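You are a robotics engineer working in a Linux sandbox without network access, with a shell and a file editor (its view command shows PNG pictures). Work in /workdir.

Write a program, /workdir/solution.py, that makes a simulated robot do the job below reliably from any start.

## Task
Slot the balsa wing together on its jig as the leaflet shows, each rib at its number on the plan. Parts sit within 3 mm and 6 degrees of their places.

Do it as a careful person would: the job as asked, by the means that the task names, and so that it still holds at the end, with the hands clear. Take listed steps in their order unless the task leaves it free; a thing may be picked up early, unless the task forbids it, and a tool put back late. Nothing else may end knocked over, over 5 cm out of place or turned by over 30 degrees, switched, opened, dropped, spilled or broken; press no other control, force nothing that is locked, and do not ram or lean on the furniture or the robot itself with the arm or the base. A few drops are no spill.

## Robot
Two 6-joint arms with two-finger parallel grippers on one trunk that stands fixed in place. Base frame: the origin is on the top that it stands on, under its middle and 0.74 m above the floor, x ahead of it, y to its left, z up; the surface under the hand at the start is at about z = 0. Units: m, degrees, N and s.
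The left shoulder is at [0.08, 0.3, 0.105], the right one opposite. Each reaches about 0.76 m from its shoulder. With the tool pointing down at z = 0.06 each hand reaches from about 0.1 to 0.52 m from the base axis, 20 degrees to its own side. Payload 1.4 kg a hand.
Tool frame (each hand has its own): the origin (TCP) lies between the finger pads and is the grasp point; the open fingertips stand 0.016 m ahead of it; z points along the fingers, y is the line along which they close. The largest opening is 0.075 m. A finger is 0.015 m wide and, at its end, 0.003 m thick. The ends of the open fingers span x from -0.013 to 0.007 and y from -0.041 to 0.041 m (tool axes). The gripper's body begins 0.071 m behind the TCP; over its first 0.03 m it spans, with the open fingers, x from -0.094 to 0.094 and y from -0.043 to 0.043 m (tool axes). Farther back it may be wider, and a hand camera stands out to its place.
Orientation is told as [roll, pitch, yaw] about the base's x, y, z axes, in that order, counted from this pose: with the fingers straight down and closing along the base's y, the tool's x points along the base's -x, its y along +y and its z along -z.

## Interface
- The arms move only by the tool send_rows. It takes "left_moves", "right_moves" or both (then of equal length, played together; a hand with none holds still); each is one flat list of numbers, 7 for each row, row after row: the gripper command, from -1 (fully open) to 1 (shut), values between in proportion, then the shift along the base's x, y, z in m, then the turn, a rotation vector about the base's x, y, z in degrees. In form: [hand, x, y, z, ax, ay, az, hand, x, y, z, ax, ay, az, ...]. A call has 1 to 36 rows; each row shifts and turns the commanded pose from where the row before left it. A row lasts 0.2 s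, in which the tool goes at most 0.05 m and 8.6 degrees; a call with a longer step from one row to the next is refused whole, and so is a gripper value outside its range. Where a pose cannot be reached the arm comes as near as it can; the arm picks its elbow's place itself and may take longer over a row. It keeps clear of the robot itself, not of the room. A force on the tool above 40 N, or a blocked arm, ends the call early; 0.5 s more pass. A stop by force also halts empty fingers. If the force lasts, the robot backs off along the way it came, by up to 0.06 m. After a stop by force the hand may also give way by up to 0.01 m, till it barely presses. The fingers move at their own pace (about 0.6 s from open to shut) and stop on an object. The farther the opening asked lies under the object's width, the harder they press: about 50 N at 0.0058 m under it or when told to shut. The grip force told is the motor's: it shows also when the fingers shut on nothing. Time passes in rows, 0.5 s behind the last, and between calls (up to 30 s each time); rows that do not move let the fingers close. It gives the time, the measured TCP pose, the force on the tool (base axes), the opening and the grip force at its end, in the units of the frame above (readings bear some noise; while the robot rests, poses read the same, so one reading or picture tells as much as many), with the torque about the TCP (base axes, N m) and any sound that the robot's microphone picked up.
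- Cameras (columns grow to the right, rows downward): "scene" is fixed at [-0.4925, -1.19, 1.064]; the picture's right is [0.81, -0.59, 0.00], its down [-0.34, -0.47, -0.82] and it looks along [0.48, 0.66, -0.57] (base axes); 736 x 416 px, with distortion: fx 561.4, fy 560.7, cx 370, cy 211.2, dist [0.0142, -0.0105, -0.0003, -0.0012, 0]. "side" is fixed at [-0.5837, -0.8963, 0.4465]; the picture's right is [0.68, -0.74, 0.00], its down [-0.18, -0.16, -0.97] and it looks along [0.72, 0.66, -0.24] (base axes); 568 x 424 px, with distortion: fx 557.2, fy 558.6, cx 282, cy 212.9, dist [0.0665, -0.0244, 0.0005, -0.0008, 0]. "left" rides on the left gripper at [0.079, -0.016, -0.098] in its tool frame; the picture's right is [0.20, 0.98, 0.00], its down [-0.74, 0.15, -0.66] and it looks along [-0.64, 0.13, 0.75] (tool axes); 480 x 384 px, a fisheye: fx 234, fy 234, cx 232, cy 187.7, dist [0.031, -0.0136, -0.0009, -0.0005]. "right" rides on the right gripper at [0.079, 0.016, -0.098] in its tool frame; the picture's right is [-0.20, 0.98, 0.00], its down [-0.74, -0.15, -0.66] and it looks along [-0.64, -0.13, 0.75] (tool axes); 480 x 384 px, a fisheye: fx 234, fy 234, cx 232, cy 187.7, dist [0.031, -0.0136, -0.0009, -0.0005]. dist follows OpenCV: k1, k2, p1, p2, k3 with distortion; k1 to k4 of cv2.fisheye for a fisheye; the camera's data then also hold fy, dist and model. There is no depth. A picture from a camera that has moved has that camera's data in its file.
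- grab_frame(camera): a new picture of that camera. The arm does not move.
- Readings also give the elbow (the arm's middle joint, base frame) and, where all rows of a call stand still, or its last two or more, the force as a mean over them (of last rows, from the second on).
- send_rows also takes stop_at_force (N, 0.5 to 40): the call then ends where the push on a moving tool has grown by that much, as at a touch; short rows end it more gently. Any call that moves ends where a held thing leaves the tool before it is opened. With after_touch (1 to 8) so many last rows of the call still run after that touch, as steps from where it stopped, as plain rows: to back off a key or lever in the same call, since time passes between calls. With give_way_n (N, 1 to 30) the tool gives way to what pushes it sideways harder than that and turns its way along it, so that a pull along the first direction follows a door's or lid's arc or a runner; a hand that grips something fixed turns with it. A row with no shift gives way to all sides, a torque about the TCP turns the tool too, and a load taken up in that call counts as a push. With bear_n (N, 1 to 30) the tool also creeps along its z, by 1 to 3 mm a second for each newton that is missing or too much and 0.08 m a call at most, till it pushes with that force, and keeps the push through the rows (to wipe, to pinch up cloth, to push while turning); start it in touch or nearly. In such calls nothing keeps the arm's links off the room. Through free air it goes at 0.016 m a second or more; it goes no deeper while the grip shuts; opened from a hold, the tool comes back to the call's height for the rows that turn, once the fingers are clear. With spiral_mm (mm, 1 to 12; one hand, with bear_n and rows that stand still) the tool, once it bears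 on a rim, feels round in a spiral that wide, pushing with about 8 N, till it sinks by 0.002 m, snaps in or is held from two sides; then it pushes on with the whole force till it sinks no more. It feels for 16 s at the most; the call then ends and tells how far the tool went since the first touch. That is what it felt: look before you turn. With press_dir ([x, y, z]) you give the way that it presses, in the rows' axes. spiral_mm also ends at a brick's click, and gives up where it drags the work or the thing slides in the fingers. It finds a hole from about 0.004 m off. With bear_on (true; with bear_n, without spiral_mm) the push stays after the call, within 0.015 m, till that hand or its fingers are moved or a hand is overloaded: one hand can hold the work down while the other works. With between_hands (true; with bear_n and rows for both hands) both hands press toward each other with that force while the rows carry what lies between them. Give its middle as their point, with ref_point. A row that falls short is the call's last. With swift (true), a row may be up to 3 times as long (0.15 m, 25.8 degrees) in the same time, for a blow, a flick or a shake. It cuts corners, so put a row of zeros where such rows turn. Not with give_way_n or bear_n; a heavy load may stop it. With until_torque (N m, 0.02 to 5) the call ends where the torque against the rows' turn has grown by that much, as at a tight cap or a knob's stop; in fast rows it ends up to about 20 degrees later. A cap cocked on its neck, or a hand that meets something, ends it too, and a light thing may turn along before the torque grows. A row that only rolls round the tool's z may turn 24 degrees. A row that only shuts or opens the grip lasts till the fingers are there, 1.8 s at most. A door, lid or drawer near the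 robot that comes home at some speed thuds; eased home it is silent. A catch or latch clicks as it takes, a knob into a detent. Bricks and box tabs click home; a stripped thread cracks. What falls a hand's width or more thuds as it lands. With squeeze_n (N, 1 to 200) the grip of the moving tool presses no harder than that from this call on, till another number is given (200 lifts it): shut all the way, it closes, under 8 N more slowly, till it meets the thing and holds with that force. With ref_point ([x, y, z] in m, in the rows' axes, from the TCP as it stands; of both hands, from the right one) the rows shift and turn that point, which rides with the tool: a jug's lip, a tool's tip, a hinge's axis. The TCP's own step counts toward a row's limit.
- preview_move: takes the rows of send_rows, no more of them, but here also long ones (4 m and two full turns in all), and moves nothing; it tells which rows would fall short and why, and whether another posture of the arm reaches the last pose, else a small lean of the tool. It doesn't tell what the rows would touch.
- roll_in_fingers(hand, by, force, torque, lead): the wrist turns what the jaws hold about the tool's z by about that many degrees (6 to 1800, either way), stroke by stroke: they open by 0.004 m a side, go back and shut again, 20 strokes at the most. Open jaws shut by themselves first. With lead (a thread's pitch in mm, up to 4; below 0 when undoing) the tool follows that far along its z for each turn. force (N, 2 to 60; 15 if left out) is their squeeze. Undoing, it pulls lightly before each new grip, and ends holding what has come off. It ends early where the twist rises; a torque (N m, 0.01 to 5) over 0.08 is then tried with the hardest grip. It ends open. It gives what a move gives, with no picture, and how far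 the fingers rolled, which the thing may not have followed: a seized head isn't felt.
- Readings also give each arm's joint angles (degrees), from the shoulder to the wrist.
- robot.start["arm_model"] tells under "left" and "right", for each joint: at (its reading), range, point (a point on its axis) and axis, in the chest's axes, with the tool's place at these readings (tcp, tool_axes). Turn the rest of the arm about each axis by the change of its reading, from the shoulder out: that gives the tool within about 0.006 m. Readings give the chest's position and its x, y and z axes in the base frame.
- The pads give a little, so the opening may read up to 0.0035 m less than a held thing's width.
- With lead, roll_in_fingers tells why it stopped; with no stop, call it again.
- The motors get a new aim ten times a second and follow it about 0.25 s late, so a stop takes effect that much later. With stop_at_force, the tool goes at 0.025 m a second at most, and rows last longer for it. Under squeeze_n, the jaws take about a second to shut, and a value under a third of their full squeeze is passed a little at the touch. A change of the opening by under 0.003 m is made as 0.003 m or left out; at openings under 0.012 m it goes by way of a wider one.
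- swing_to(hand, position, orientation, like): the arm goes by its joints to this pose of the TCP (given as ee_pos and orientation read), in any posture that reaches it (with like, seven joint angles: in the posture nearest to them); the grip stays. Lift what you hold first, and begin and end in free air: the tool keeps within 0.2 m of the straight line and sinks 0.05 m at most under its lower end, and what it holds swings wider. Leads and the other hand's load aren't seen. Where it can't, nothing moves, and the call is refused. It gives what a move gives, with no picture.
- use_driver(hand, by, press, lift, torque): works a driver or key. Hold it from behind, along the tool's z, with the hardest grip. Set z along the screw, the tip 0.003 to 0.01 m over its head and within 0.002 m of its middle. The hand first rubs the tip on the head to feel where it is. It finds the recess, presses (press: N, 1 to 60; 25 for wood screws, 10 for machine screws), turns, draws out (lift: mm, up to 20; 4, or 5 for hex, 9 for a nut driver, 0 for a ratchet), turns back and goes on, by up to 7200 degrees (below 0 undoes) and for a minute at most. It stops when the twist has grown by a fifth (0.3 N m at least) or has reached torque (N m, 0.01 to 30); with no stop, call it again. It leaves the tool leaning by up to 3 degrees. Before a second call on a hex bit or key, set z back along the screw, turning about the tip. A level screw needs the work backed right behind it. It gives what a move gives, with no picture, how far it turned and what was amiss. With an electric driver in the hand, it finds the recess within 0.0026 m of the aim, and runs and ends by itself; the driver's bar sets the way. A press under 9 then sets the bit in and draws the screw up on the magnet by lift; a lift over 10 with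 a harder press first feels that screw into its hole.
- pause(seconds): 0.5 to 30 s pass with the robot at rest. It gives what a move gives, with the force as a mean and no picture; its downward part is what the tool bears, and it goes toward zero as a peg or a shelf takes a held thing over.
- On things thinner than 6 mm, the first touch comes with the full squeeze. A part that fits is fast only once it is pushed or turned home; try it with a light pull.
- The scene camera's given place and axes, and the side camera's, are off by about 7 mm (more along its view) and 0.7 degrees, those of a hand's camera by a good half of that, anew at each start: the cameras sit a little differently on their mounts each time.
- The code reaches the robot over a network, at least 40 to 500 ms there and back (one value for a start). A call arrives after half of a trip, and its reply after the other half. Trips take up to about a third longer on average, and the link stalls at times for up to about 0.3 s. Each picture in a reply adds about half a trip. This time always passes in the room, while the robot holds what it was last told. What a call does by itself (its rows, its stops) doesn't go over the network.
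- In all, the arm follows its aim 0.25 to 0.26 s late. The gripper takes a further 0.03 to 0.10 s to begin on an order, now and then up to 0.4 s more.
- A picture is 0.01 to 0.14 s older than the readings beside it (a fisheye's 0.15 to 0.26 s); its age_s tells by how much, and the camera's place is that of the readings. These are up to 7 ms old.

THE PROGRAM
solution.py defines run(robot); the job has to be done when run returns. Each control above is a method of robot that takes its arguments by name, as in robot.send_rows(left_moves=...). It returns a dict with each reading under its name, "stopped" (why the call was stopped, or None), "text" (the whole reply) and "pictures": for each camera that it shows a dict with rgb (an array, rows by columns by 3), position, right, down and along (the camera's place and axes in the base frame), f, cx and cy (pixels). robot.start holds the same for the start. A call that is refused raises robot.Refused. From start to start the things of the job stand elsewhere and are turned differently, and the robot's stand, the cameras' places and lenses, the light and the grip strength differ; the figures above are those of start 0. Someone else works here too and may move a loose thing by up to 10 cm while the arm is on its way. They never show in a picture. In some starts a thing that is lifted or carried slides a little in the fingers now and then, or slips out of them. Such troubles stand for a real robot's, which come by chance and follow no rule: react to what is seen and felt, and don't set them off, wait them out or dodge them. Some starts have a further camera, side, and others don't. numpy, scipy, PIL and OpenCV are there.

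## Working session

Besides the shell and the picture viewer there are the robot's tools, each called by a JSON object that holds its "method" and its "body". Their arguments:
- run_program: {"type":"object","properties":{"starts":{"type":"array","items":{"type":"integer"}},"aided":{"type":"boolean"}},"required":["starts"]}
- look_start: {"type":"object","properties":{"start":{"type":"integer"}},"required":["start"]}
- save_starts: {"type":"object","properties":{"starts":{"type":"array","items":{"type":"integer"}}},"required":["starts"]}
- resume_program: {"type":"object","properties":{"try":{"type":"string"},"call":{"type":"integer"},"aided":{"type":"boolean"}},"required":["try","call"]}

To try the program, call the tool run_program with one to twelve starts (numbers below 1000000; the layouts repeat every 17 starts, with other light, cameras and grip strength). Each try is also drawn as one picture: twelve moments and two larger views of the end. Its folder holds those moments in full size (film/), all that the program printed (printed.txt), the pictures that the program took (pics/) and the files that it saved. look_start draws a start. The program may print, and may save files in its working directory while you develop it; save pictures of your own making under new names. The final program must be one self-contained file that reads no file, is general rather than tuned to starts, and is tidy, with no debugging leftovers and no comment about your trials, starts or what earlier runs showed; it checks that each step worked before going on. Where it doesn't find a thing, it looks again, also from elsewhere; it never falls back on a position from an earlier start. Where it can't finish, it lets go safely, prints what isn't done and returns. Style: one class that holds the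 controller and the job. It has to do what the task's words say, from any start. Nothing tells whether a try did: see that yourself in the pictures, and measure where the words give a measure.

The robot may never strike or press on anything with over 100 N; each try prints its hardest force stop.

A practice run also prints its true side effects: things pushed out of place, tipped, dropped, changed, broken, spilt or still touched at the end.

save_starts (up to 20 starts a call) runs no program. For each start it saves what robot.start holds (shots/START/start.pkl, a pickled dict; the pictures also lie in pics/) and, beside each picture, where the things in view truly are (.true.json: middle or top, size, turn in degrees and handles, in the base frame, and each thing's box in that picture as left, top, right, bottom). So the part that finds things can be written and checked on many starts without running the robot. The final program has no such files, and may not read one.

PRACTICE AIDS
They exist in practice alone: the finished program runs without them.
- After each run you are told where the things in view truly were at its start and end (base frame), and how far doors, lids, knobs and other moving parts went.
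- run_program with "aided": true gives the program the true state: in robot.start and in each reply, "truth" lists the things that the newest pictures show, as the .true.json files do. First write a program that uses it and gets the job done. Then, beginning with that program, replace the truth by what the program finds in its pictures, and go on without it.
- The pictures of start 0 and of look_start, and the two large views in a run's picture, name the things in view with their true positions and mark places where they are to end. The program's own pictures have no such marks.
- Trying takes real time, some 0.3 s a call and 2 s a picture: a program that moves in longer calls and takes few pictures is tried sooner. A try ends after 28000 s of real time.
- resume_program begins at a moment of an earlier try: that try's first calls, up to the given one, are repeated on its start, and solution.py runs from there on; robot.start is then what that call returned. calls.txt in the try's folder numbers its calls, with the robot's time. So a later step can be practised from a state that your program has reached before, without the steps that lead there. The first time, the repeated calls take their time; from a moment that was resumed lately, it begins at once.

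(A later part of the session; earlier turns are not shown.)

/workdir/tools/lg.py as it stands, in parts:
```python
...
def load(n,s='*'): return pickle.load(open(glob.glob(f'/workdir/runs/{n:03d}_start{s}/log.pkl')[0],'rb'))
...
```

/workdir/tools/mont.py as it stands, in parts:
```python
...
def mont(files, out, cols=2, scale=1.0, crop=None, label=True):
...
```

View /workdir/start0/pics/000_scene.png

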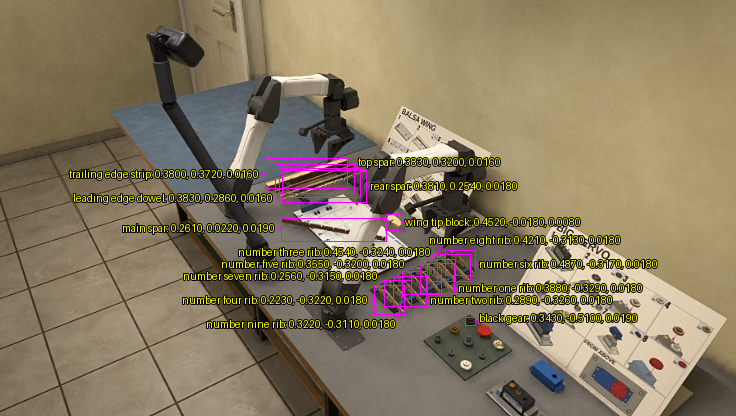

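```bash
cd /workdir && cat tools/lg.py tools/prep.py tools/show.py tools/mont.py tools/fitfinger.py tools/fitrib.py; cat dev/plan0.py; cat solution.py; python -c "
import pickle,pprint
s=pickle.load(open('shots/3/start.pkl','rb'))
print(s.keys()); pprint.pprint(s['arm_model'],width=200)
import json
for t in json.load(open([__import__('glob').glob('shots/3/pics/*scene*.true.json')][0][0]))['things']: print(t)
"
```

```text
import sys,pickle,glob; sys.path[:0]=['/workdir/dev','/workdir/tools']
import numpy as np, cv2
from kin import *
from mont import mont
np.set_printoptions(precision=3,suppress=True,linewidth=200)
def load(n,s='*'): return pickle.load(open(glob.glob(f'/workdir/runs/{n:03d}_start{s}/log.pkl')[0],'rb'))
def pics(n,s='*'): return [e for e in load(n,s) if e['kind']=='pic']
def flip(a): return np.ascontiguousarray(a[::-1,::-1])
from ba import *
from model import *
def view(e):
    """View with the own fingers masked."""
    p=e['pic']; v=View(p,Lens(p),.6); sh=fingers(e['last'][e['cam']+'_finger_gap']); T=inv(XN[e['cam']]); up=inv(campose(p))[:3,2]
    for sg in(1,.3):
        v.render({'f':(sh,T)},up); T=v.align('f',np.diag(np.array([.003]*3+[.005]*3)**2)*sg**2)['best']
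    v.open&=cv2.dilate((v.label[::2,::2]>0).astype(np.uint8),np.ones((11,11)))==0; v.open[262:]=False; v.C=campose(p); return v
def cov(a,b): return np.diag(np.array([a]*3+[b]*3)**2)
from lg import *
from vis import *
def overlay(v,fits,k=3,syn=False):
    im=cv2.resize(np.ascontiguousarray(v.rgb if not syn else v.syn.clip(0,255).astype(np.uint8)),None,fx=k,fy=k,interpolation=cv2.INTER_CUBIC)
    for name,f in fits.items():
        if f is None: continue
        sh=v.bodies[name][0]; uv=v.lens.project(apply(f['best'],sh.P[f['i']]))
        for p,h in zip(uv,f['hit']): cv2.circle(im,tuple(int(a) for a in((p+.5)*k-.5)*16),20,(0,255,0) if h>.5 else (255,255,0) if h>.15 else (255,0,0),-1,cv2.LINE_AA,4)
    return flip(im)
import sys, numpy as np
from PIL import Image, ImageDraw
def mont(files, out, cols=2, scale=1.0, crop=None, label=True):
    ims=[]
    for f in files:
        im=Image.open(f).convert('RGB') if isinstance(f,str) else Image.fromarray(f)
        if crop: im=im.crop(crop)
        im=im.resize((int(im.width*scale),int(im.height*scale)),Image.LANCZOS)
        if label and isinstance(f,str): ImageDraw.Draw(im).text((2,2),f[-30:],fill=(255,255,0))
        ims.append(im)
    w=max(i.width for i in ims); h=max(i.height for i in ims)
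    rows=(len(ims)+cols-1)//cols
    M=Image.new('RGB',(w*cols,h*rows))
    for k,i in enumerate(ims): M.paste(i,((k%cols)*w,(k//cols)*h))
    M.save(out)
if __name__=='__main__':
    mont(sys.argv[4:],sys.argv[1],int(sys.argv[2]),float(sys.argv[3]))
import sys; sys.path.insert(0,'/workdir/tools')
from ba import *
from model import *
COLOURS['finger']=(.26,.26,.26)
V={};grp={}
for st in(11,12):
    for i,e in enumerate(pics(6,st)[:10]):
        v=View(e['pic'],Lens(e['pic']),.6); v.open[272:]=False; v.key=e['last'][e['cam']+'_finger_gap']; V[st,i]=v; grp[st,i]=(st,e['cam'])
        v.A=inv(campose(e['pic']))@pose([.2687,-.004,0],expm([0,0,np.radians(1.3)])); J=jig()
        for sg in(1,.3):
            v.render({'jig':(J,v.A),'f':(fingers(v.key),inv(XN[e['cam']]))},v.A[:3,2]); v.A=v.align('jig',np.diag(np.array([.008]*3+[.04]*3)**2)*sg**2)['best']
g=dict(GF); C={k:inv(XN[k[1]]) for k in set(grp.values())}; keys=sorted(C)
for it,(reach,free) in enumerate([(14,[]),(8,[]),(5,[]),(5,1),(3,1),(2,1),(2,1),(2,1)]):
    free=[k for k in g if k not in('z0','xn','z3')] if free else []; n=24+len(free); rows=[]
    for k,v in V.items():
        sh=fingers(v.key,g); T=C[grp[k]]; v.render({'jig':(J,v.A),'f':(sh,T)},v.A[:3,2]); m=v.marks('f'); c=v.find(sh,T,m,reach)
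        e=sh.pe[m['i']]; t=sh.pt[m['i']][:,None]; A=np.zeros((len(e),n)); a=keys.index(grp[k]); A[:,6*a:6*a+6]=c['J']
        for j,f in enumerate(free):
            s2=fingers(v.key,{**g,f:g[f]+.02}); A[:,24+j]=((s2.A[e]*(1-t)+s2.B[e]*t-sh.P[m['i']])*c['J'][:,:3]).sum(1)/.02
        rows.append((A,c['off'],c['q']*(np.linalg.norm(m['jump'],axis=1)>.6)[:,None]))
    A,off,q=[np.concatenate(a) for a in zip(*rows)]; d=np.zeros(n); ii=np.arange(len(A))
    for _ in range(5):
        r=off-(A@d)[:,None]; w=q/(1+(r/(reach*.35))**2)**2; k=w.argmax(1); w=w[ii,k]/.16
        H=A.T@(A*w[:,None])+np.diag(np.r_[np.tile([.002]*3+[.004]*3,4),[5]*len(free)]**-2.); b=A.T@(w*off[ii,k])
        for a,kk in enumerate(keys): b[6*a:6*a+6]+=twist(inv(C[kk])@inv(XN[kk[1]]))/np.array([.002]*3+[.004]*3)**2
        d=np.linalg.solve(H,b)
    for a,kk in enumerate(keys): C[kk]=bump(C[kk],d[6*a:6*a+6])
    for f,x in zip(free,d[24:]): g[f]+=x
    print(reach,np.median(abs(r[ii,k][w>1])))
pg(g,dict(zip(free,np.sqrt(np.diag(np.linalg.inv(H)))[24:])))
for k in keys: t=twist(XN[k[1]]@C[k]); t2=twist(inv(XN[k[1]])@inv(C[k])); print(k,t[:3]*1e3,np.degrees(t[3:]),t2[:3]*1e3,np.degrees(t2[3:]))
mont([overlay(V[k],{'f':V[k].align('f',np.eye(6)*1e-12)},2) for k in((11,0),(11,2),(12,5),(12,8))],'v/a.png',2)
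import sys; sys.path.insert(0,'/workdir/tools')
from prep import *
E=pics(3)[:10]+[e for e in pics(6,12) if e['tag']=='ribs']; V={i:view(e) for i,e in enumerate(E)}
W=pose([.355,-.2955,0],expm([0,0,-np.pi/2])); g={**GK,**GR}
def build(g,k=0): return {'rack':(ribrack(g),np.eye(4)),**{n:(rib(n,g),pose([0,.033*(k-4),.006])) for k,n in enumerate(ORDER)}}
def merged(b):
    s=Shape()
    for sh,T in b.values():
        n=len(s.N); s.N+=list(sh.N@T[:3,:3].T); s.O+=list(apply(T,sh.O)); s.C+=list(sh.C); s.E+=[(apply(T,a),apply(T,b),f+n,h+n) for a,b,f,h in sh.E]
    return s.done()
if __name__=='__main__':
    al=merged(build(g)); Cs={}
    for i,v in V.items():
        A=inv(v.C)@W
        for sg in(1,.4):
            v.render({'a':(al,A)},A[:3,2]); f=v.align('a',cov(.007,.03)*sg**2); A=f['best']
        Cs[i]=A; print(i,round(f['match'],2),(v.C@A)[:3,3])
    pickle.dump(Cs,open('/tmp/Cr.pkl','wb'))
    mont([overlay(V[k],{'a':V[k].align('a',np.eye(6)*1e-12)},2) for k in(0,4,8,14)],'v/a.png',2)
import numpy as np, cv2
from cam import *
from scipy.optimize import least_squares
# jig frame (mm): origin on main spar line at rib 5, z=0 on the table
G0=dict(bx0=-55,bx1=135,by0=-210,by1=190,xr=46,ms=2.5,rs=2,rw=1.5,le1=-32,le9=-32,ler=4,te1=98,te9=62,tew=22)
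def lines(g):
    Z=12; L=[]
    c=[(g['bx0'],g['by0']),(g['bx1'],g['by0']),(g['bx1'],g['by1']),(g['bx0'],g['by1'])]
    for i in range(4): L.append((c[i],c[(i+1)%4],0))
    for k in range(9):
        y=160-40*k
        for s in(-1,1): L.append(((-25,y+s*g['rw']),(95-4.5*k,y+s*g['rw']),1))
    for s in(-1,1):
        L.append(((s*g['ms'],160),(s*g['ms'],-170),1)); L.append(((g['xr']+s*g['rs'],160),(g['xr']+s*g['rs'],-170),1))
        L.append(((g['le1']+s*g['ler'],160),(g['le9']+s*g['ler'],-160),1))
    L.append(((g['te1'],160),(g['te9'],-160),1)); L.append(((g['te1']+g['tew'],160),(g['te9']+g['tew'],-160),1))
    A=np.array([[*a,Z] for a,b,k in L])/1e3;B=np.array([[*b,Z] for a,b,k in L])/1e3
    return A,B,np.array([k for a,b,k in L])
A,B,KIND=lines(G0)
IDX=[];TT=[]
for i in range(len(A)):
    n=int(np.linalg.norm(B[i]-A[i])/0.005); IDX+=[i]*n; TT+=list((np.arange(n)+.5)/n)
IDX=np.array(IDX);TT=np.array(TT)
def pts(g):
    A,B,_=lines(g); d=(B-A)[IDX]; return A[IDX]+d*TT[:,None],d/np.linalg.norm(d,axis=1)[:,None]
def search(p,T,g,rng,kinds):
    lens=Lens(p); P,D=pts(g); Ti=inv(T)
    uv=lens.project(apply(Ti,P)); t=lens.project(apply(Ti,P+D*1e-3))-uv; t/=np.linalg.norm(t,axis=1)[:,None]+1e-9
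    n=np.c_[t[:,1],-t[:,0]]
    im=cv2.GaussianBlur(p['rgb'].astype(np.float32),(0,0),0.6)
    ss=np.arange(-rng-3,rng+3.01,0.5); tt=np.arange(-3,3.1,1)
    q=(uv[:,None,None]+n[:,None,None]*ss[None,:,None,None]+t[:,None,None]*tt[None,None,:,None]).astype(np.float32)
    pr=cv2.remap(im,q[...,0].reshape(len(P),-1),q[...,1].reshape(len(P),-1),cv2.INTER_CUBIC).reshape(len(P),len(ss),len(tt),3).mean(2)
    r=pr[...,0]; white=np.percentile(p['rgb'].min(2),97)
    k=KIND[IDX]; m=len(ss)
    a,b,c=r[:,2:m-10],r[:,10:m-2],r[:,6:m-6]
    edge=(r[:,8:m-4]-r[:,4:m-8])/white*((r[:,12:]>0.6*white)&(r[:,:-12]<0.7*r[:,12:])&(pr[:,:-12].max(2)>12))
    ridge=((a+b)/2-c)/white*((np.minimum(r[:,12:],r[:,:-12])>0.6*white)&(np.abs(a-b)<0.08*white))
    sc=np.where(k[:,None]==0,edge,ridge); j=sc.argmax(1); ii=np.arange(len(P)); jj=np.clip(j,1,sc.shape[1]-2)
    y0,y1,y2=sc[ii,jj-1],sc[ii,jj],sc[ii,jj+1]
    off=ss[6:m-6][jj]+0.25*(y0-y2)/np.minimum(y0-2*y1+y2,-1e-9)
    ok=(j==jj)&(y1>np.where(k==0,0.1,0.025))&(y0>0)&(y2>0)&np.isin(k,kinds)&(np.linalg.norm(uv-lens.c,axis=1)<240)&(uv.min(1)>5)&(uv[:,0]<lens.w-5)
    return np.nonzero(ok)[0],(uv+n*off[:,None])[ok],n[ok]
def bump(T,x): return T@pose(x[:3],expm(x[3:]))
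def fit(p,T,g,sched=((30,[0]),(12,[0]),(5,[0]),(3,[0]),(2,[0,1]),(1.5,[0,1]))):
    lens=Lens(p); P,_=pts(g); T0=T
    for rng,kinds in sched:
        i,uv,n=search(p,T,g,rng,kinds)
        def res(x):
            Tn=bump(T,x); D=inv(T0)@Tn
            return np.r_[((lens.project(apply(inv(Tn),P[i]))-uv)*n).sum(1),D[:3,3]/0.01,logm(D[:3,:3])/0.05]
        r=least_squares(res,np.zeros(6),loss='soft_l1',f_scale=rng/6,x_scale=[.001]*3+[.01]*3)
        r=least_squares(res,r.x,loss='cauchy',f_scale=max(.3,rng/10),x_scale=[.001]*3+[.01]*3); T=bump(T,r.x)
    return T,(i,uv,n),r.fun[:-6]
import sys; sys.path.insert(0,'/workdir/dev')
from ex import *
def run(robot):
    c=Ex(robot); R='right'; rng=np.random.default_rng(0); K=c.K[R]
    def note(tag): c.log[-1]['tag']=tag
    def jto(q,n,extra=0): c.joints(R,[c.q[R]+(q-c.q[R])*(i+1)/n for i in range(n)],extra)
    B=np.radians([.5,.8,-.8,1.3,1.3,1.3])
    try:
        c.go(R,[0.3,0.0,0.06],[0,0,0]); q0=c.q[R].copy(); note('go'); T0=K.fk(q0)
        for a in(.5,.75,1.,1.3,1.6):
            for sg in(1,-1):
                c.joints(R,[q0+sg*B*a*(-1)**i for i in range(7)]+[q0],2); note(f'a{a*sg}')
        up=K.ik(pose([0,0,.02])@T0,q0)[0]
        for a0,a1,n in((1.3,.4,10),(1.,.3,10),(1.2,.3,18)):
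            for k in range(5):
                jto(q0+np.radians(rng.choice([-1,1],6)*[1,.7,.7,1.5,1.5,1.5]),2)
                c.joints(R,[q0]+[q0+B*a*(-1)**i for i,a in enumerate(np.linspace(a0,a1,n))]+[q0],2); note(f'd{a0}_{n}')
        for k in range(3):
            c.joints(R,[up]+[up+B*a*(-1)**i for i,a in enumerate(np.linspace(1.3,.3,12))]+[up],2); note('up')
            jto(q0,10,2); note('plain')
    finally: c.save()
dict_keys(['stopped', 'text', 'time_s', 'left_ee_pos', 'left_orientation', 'left_contact_force', 'left_ft_torque', 'left_finger_gap', 'left_finger_force', 'left_joint angles', 'left_elbow', 'right_ee_pos', 'right_orientation', 'right_contact_force', 'right_ft_torque', 'right_finger_gap', 'right_finger_force', 'right_joint angles', 'right_elbow', 'chest position', 'chest axes', 'pictures', 'arm_model'])
{'left': {'at': [0.24, 24.61, 0.0, 76.15, 78.75, 89.61, 0.61],
          'axis': [[0.0, 0.0, -1.0], [0.0042, 1.0, 0.0], [0.0, 0.0, 0.0], [0.0042, 1.0, 0.0], [0.0042, 1.0, 0.0], [1.0, -0.0042, 0.0087], [-0.0087, 0.0069, 0.9999]],
          'point': [[0.06, 0.3, -0.0409], [0.08, 0.2999, 0.0], [0.08, 0.2999, 0.0], [0.1899, 0.2994, 0.2401], [0.4418, 0.2984, 0.2533], [0.482, 0.2982, 0.1797], [0.4428, 0.2981, 0.144]],
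          'range': [[-148.0, 173.0], [-88.0, 118.0], [0.0, 0.0], [2.0, 175.0], [-88.0, 88.0], [2.0, 178.0], [-118.0, 118.0]],
          'slides': [False, False, False, False, False, False, False],
          'tcp': [0.3999, 0.297, 0.0126],
          'tool_axes': [[-0.9999, -0.0063, -0.0086], [-0.0063, 1.0, -0.007], [0.0087, -0.0069, -0.9999]]},
 'right': {'at': [0.27, 24.84, 0.0, 72.86, 81.92, 89.52, 0.62],
           'axis': [[0.0, 0.0, 1.0], [-0.0047, 1.0, 0.0], [0.0, 0.0, 0.0], [-0.0047, 1.0, 0.0], [-0.0047, 1.0, 0.0], [-1.0, -0.0047, -0.0066], [0.0066, 0.0084, -0.9999]],
           'point': [[0.06, -0.3, -0.0409], [0.08, -0.2999, 0.0], [0.08, -0.2999, 0.0], [0.1909, -0.2994, 0.2396], [0.4417, -0.2982, 0.2662], [0.4817, -0.298, 0.1925], [0.4425, -0.2979, 0.157]],
           'range': [[-148.0, 173.0], [-88.0, 118.0], [0.0, 0.0], [2.0, 175.0], [-88.0, 88.0], [2.0, 178.0], [-118.0, 118.0]],
           'slides': [False, False, False, False, False, False, False],
           'tcp': [0.3993, -0.2966, 0.0257],
           'tool_axes': [[-1.0, 0.0062, -0.0065], [0.0062, 0.9999, 0.0084], [0.0066, 0.0084, -0.9999]]}}
{'name': 'number one rib', 'centre': [0.388, -0.329, 0.018], 'size': [0.003, 0.143, 0.024], 'yaw': 180.0, 'tilt': 0, 'foot_top_z': [0.006, 0.03], 'box': [475, 282, 553, 332]}
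{'name': 'number two rib', 'centre': [0.289, -0.326, 0.018], 'size': [0.003, 0.138, 0.024], 'yaw': -180.0, 'tilt': 0, 'foot_top_z': [0.006, 0.03], 'box': [439, 314, 516, 368]}
{'name': 'number three rib', 'centre': [0.454, -0.324, 0.018], 'size': [0.003, 0.134, 0.024], 'yaw': 180.0, 'tilt': 0, 'foot_top_z': [0.006, 0.03], 'box': [498, 263, 568, 306]}
{'name': 'number four rib', 'centre': [0.223, -0.322, 0.018], 'size': [0.003, 0.13, 0.024], 'yaw': -180.0, 'tilt': 0, 'foot_top_z': [0.006, 0.03], 'box': [412, 337, 484, 393]}
{'name': 'number five rib', 'centre': [0.355, -0.32, 0.018], 'size': [0.003, 0.125, 0.024], 'yaw': -180.0, 'tilt': 0, 'foot_top_z': [0.006, 0.03], 'box': [464, 292, 532, 338]}
{'name': 'number six rib', 'centre': [0.487, -0.317, 0.018], 'size': [0.003, 0.12, 0.024], 'yaw': -180.0, 'tilt': 0, 'foot_top_z': [0.006, 0.03], 'box': [507, 254, 570, 292]}
{'name': 'number seven rib', 'centre': [0.256, -0.315, 0.018], 'size': [0.003, 0.116, 0.024], 'yaw': -180.0, 'tilt': 0, 'foot_top_z': [0.006, 0.03], 'box': [426, 326, 490, 373]}
{'name': 'number eight rib', 'centre': [0.421, -0.313, 0.018], 'size': [0.003, 0.112, 0.024], 'yaw': -180.0, 'tilt': 0, 'foot_top_z': [0.006, 0.03], 'box': [487, 272, 546, 310]}
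{'name': 'number nine rib', 'centre': [0.322, -0.311, 0.018], 'size': [0.003, 0.107, 0.024], 'yaw': -180.0, 'tilt': 0, 'foot_top_z': [0.006, 0.03], 'box': [452, 303, 510, 344]}
{'name': 'main spar', 'centre': [0.381, 0.222, 0.019], 'size': [0.343, 0.005, 0.014], 'yaw': 0.0, 'tilt': 0, 'foot_top_z': [0.012, 0.026], 'box': [223, 142, 349, 211]}
{'name': 'rear spar', 'centre': [0.381, 0.254, 0.018], 'size': [0.343, 0.004, 0.011], 'yaw': 0.0, 'tilt': 0, 'foot_top_z': [0.012, 0.023], 'box': [213, 139, 340, 205]}
{'name': 'trailing edge strip', 'centre': [0.38, 0.372, 0.016], 'size': [0.33, 0.059, 0.007], 'yaw': 6.0, 'tilt': 0, 'foot_top_z': [0.012, 0.019], 'box': [181, 124, 306, 183]}
{'name': 'leading edge dowel', 'centre': [0.383, 0.286, 0.016], 'size': [0.33, 0.008, 0.008], 'yaw': 0.0, 'tilt': 0, 'foot_top_z': [0.012, 0.02], 'box': [209, 137, 329, 197]}
{'name': 'top spar', 'centre': [0.383, 0.32, 0.016], 'size': [0.33, 0.006, 0.008], 'yaw': 0.0, 'tilt': 0, 'foot_top_z': [0.012, 0.02], 'box': [200, 132, 319, 191]}
{'name': 'wing tip block', 'centre': [0.452, -0.12, 0.008], 'size': [0.031, 0.123, 0.016], 'yaw': 4.0, 'tilt': 0, 'foot_top_z': [0.0, 0.016], 'box': [443, 231, 462, 254]}
{'name': 'black gear', 'centre': [0.343, -0.51, 0.019], 'size': [0.026, 0.026, 0.009], 'yaw': -90.0, 'tilt': 0, 'foot_top_z': [0.014, 0.023], 'box': [598, 378, 620, 397]}
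```

```bash
cd /workdir && ls runs/006_start11/pics | head -50; python - <<'E'
import sys; sys.path.insert(0,'tools')
from mont import mont
import glob
f=sorted(glob.glob('runs/006_start11/pics/*.png'))
print(len(f))
mont(['start0/pics/000_left.png','start0/pics/000_right.png']+[f[i] for i in (14,15,18,22)],'v/m.png',3,1)
E
```

```text
000_left.json
000_left.png
000_right.json
000_right.png
000_scene.json
000_scene.png
000_side.json
000_side.png
005_right.json
005_right.png
007_right.json
007_right.png
010_right.json
010_right.png
012_right.json
012_right.png
014_right.json
014_right.png
022_left.json
022_left.png
025_left.json
025_left.png
027_left.json
027_left.png
029_left.json
029_left.png
032_left.json
032_left.png
038_left.json
038_left.png
040_right.json
040_right.png
043_right.json
043_right.png
045_right.json
045_right.png
052_left.json
052_left.png
054_left.json
054_left.png
056_left.json
056_left.png
059_left.json
059_left.png
061_left.json
061_left.png
063_left.json
063_left.png
066_left.json
066_left.png
68
```

View /workdir/v/m.png

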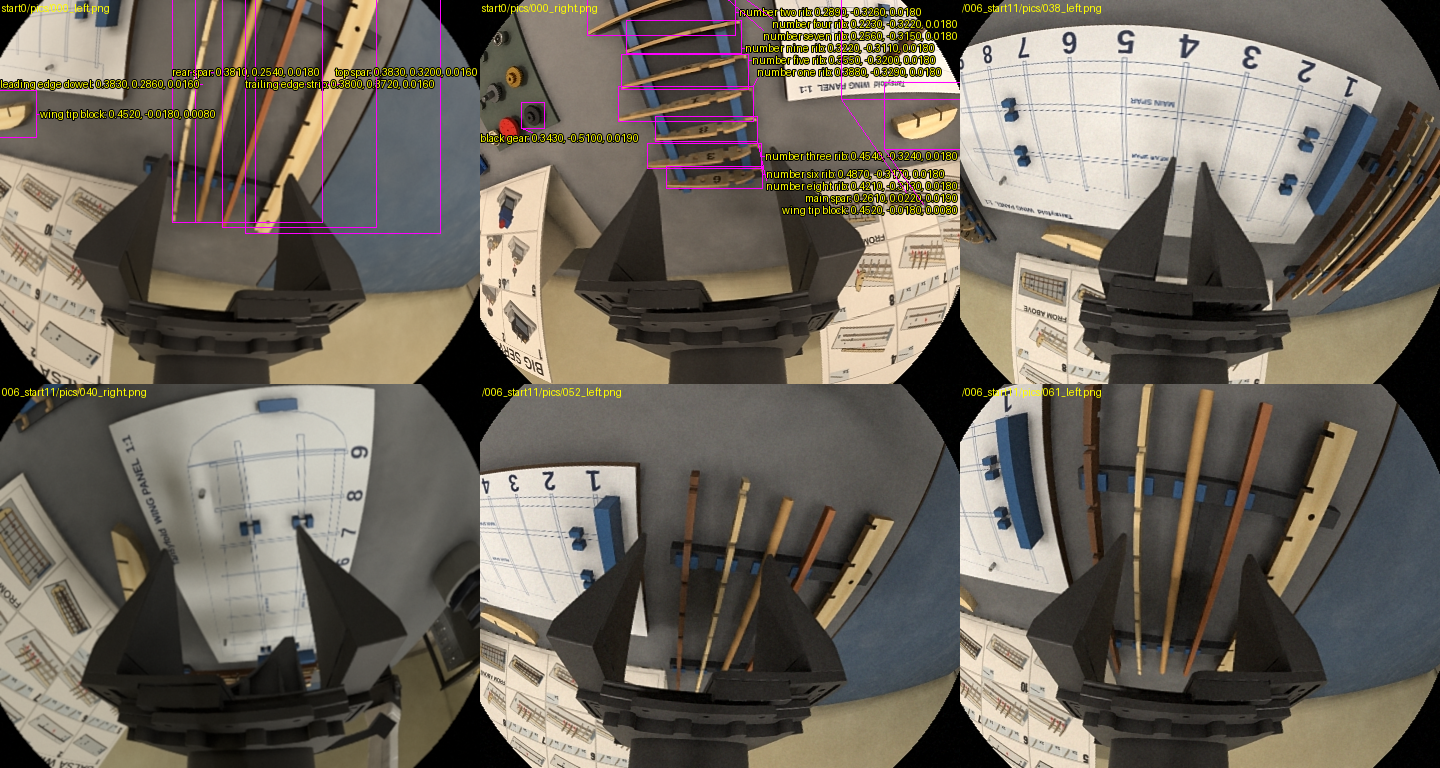

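```bash
cd /workdir && ls v; python - <<'E'
import json,glob
for s in range(17):
    T={t['name']:t for f in glob.glob(f'shots/{s}/pics/*.true.json') for t in json.load(open(f))['things']}
    print(s,'main',T['main spar']['centre'],T['main spar']['yaw'],T['main spar']['tilt'],'| rear',T['rear spar']['centre'],T['rear spar']['yaw'],'| tip',T['wing tip block']['centre'],T['wing tip block']['yaw'], '| r5',T['number five rib']['centre'])
E
```

```text
a.png
b.png
c.png
m.png
0 main [0.261, 0.022, 0.019] 129.0 0 | rear [0.381, 0.254, 0.018] 0.0 | tip [0.452, -0.018, 0.008] 9.0 | r5 [0.355, -0.32, 0.018]
1 main [0.357, 0.058, 0.019] -82.0 0 | rear [0.381, 0.254, 0.018] 0.0 | tip [0.476, -0.012, 0.008] -5.0 | r5 [0.355, -0.32, 0.018]
2 main [0.24, 0.111, 0.019] -156.0 0 | rear [0.381, 0.354, 0.018] 0.0 | tip [0.6, -0.244, 0.008] 171.0 | r5 [0.355, -0.22, 0.018]
3 main [0.381, 0.222, 0.019] 0.0 0 | rear [0.381, 0.254, 0.018] 0.0 | tip [0.452, -0.12, 0.008] 4.0 | r5 [0.355, -0.32, 0.018]
4 main [0.278, 0.097, 0.019] 154.0 0 | rear [0.381, 0.354, 0.018] 0.0 | tip [0.469, -0.053, 0.008] -3.0 | r5 [0.355, -0.22, 0.018]
5 main [0.201, 0.088, 0.018] -35.0 5 | rear [0.383, 0.239, 0.018] 1.0 | tip [0.456, -0.147, 0.008] -14.0 | r5 [0.355, -0.32, 0.018]
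6 main [0.321, 0.02, 0.019] 125.0 0 | rear [0.381, 0.354, 0.018] 0.0 | tip [0.477, 0.021, 0.008] 4.0 | r5 [0.355, -0.22, 0.018]
7 main [0.296, 0.096, 0.019] 118.0 0 | rear [0.381, 0.354, 0.018] 0.0 | tip [0.465, 0.028, 0.008] 3.0 | r5 [0.355, -0.22, 0.018]
8 main [0.233, 0.01, 0.019] -19.0 0 | rear [0.381, 0.254, 0.018] 0.0 | tip [0.454, 0.023, 0.008] -11.0 | r5 [0.355, -0.32, 0.018]
9 main [0.292, 0.214, 0.019] 13.0 0 | rear [0.381, 0.354, 0.018] 0.0 | tip [0.454, 0.011, 0.008] 0.0 | r5 [0.355, -0.22, 0.018]
10 main [0.287, -0.032, 0.019] -78.0 0 | rear [0.381, 0.254, 0.018] 0.0 | tip [0.598, -0.3, 0.008] -89.0 | r5 [0.355, -0.32, 0.018]
11 main [0.381, 0.222, 0.019] 0.0 0 | rear [0.381, 0.254, 0.018] 0.0 | tip [0.451, -0.07, 0.008] 160.0 | r5 [0.355, -0.32, 0.018]
12 main [0.381, 0.222, 0.019] 0.0 0 | rear [0.381, 0.254, 0.018] 0.0 | tip [0.459, -0.022, 0.008] -6.0 | r5 [0.355, -0.32, 0.018]
13 main [0.327, 0.186, 0.019] -159.0 0 | rear [0.381, 0.354, 0.018] 0.0 | tip [0.458, 0.028, 0.008] -171.0 | r5 [0.355, -0.22, 0.018]
14 main [0.327, 0.177, 0.019] 8.0 0 | rear [0.381, 0.354, 0.018] 0.0 | tip [0.465, -0.001, 0.008] 18.0 | r5 [0.355, -0.22, 0.018]
15 main [0.381, 0.322, 0.019] 0.0 0 | rear [0.381, 0.354, 0.018] 0.0 | tip [0.456, -0.052, 0.008] 2.0 | r5 [0.355, -0.22, 0.018]
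16 main [0.244, 0.065, 0.019] -131.0 0 | rear [0.384, 0.341, 0.018] 1.0 | tip [0.428, -0.057, 0.008] 179.0 | r5 [0.355, -0.22, 0.018]
```

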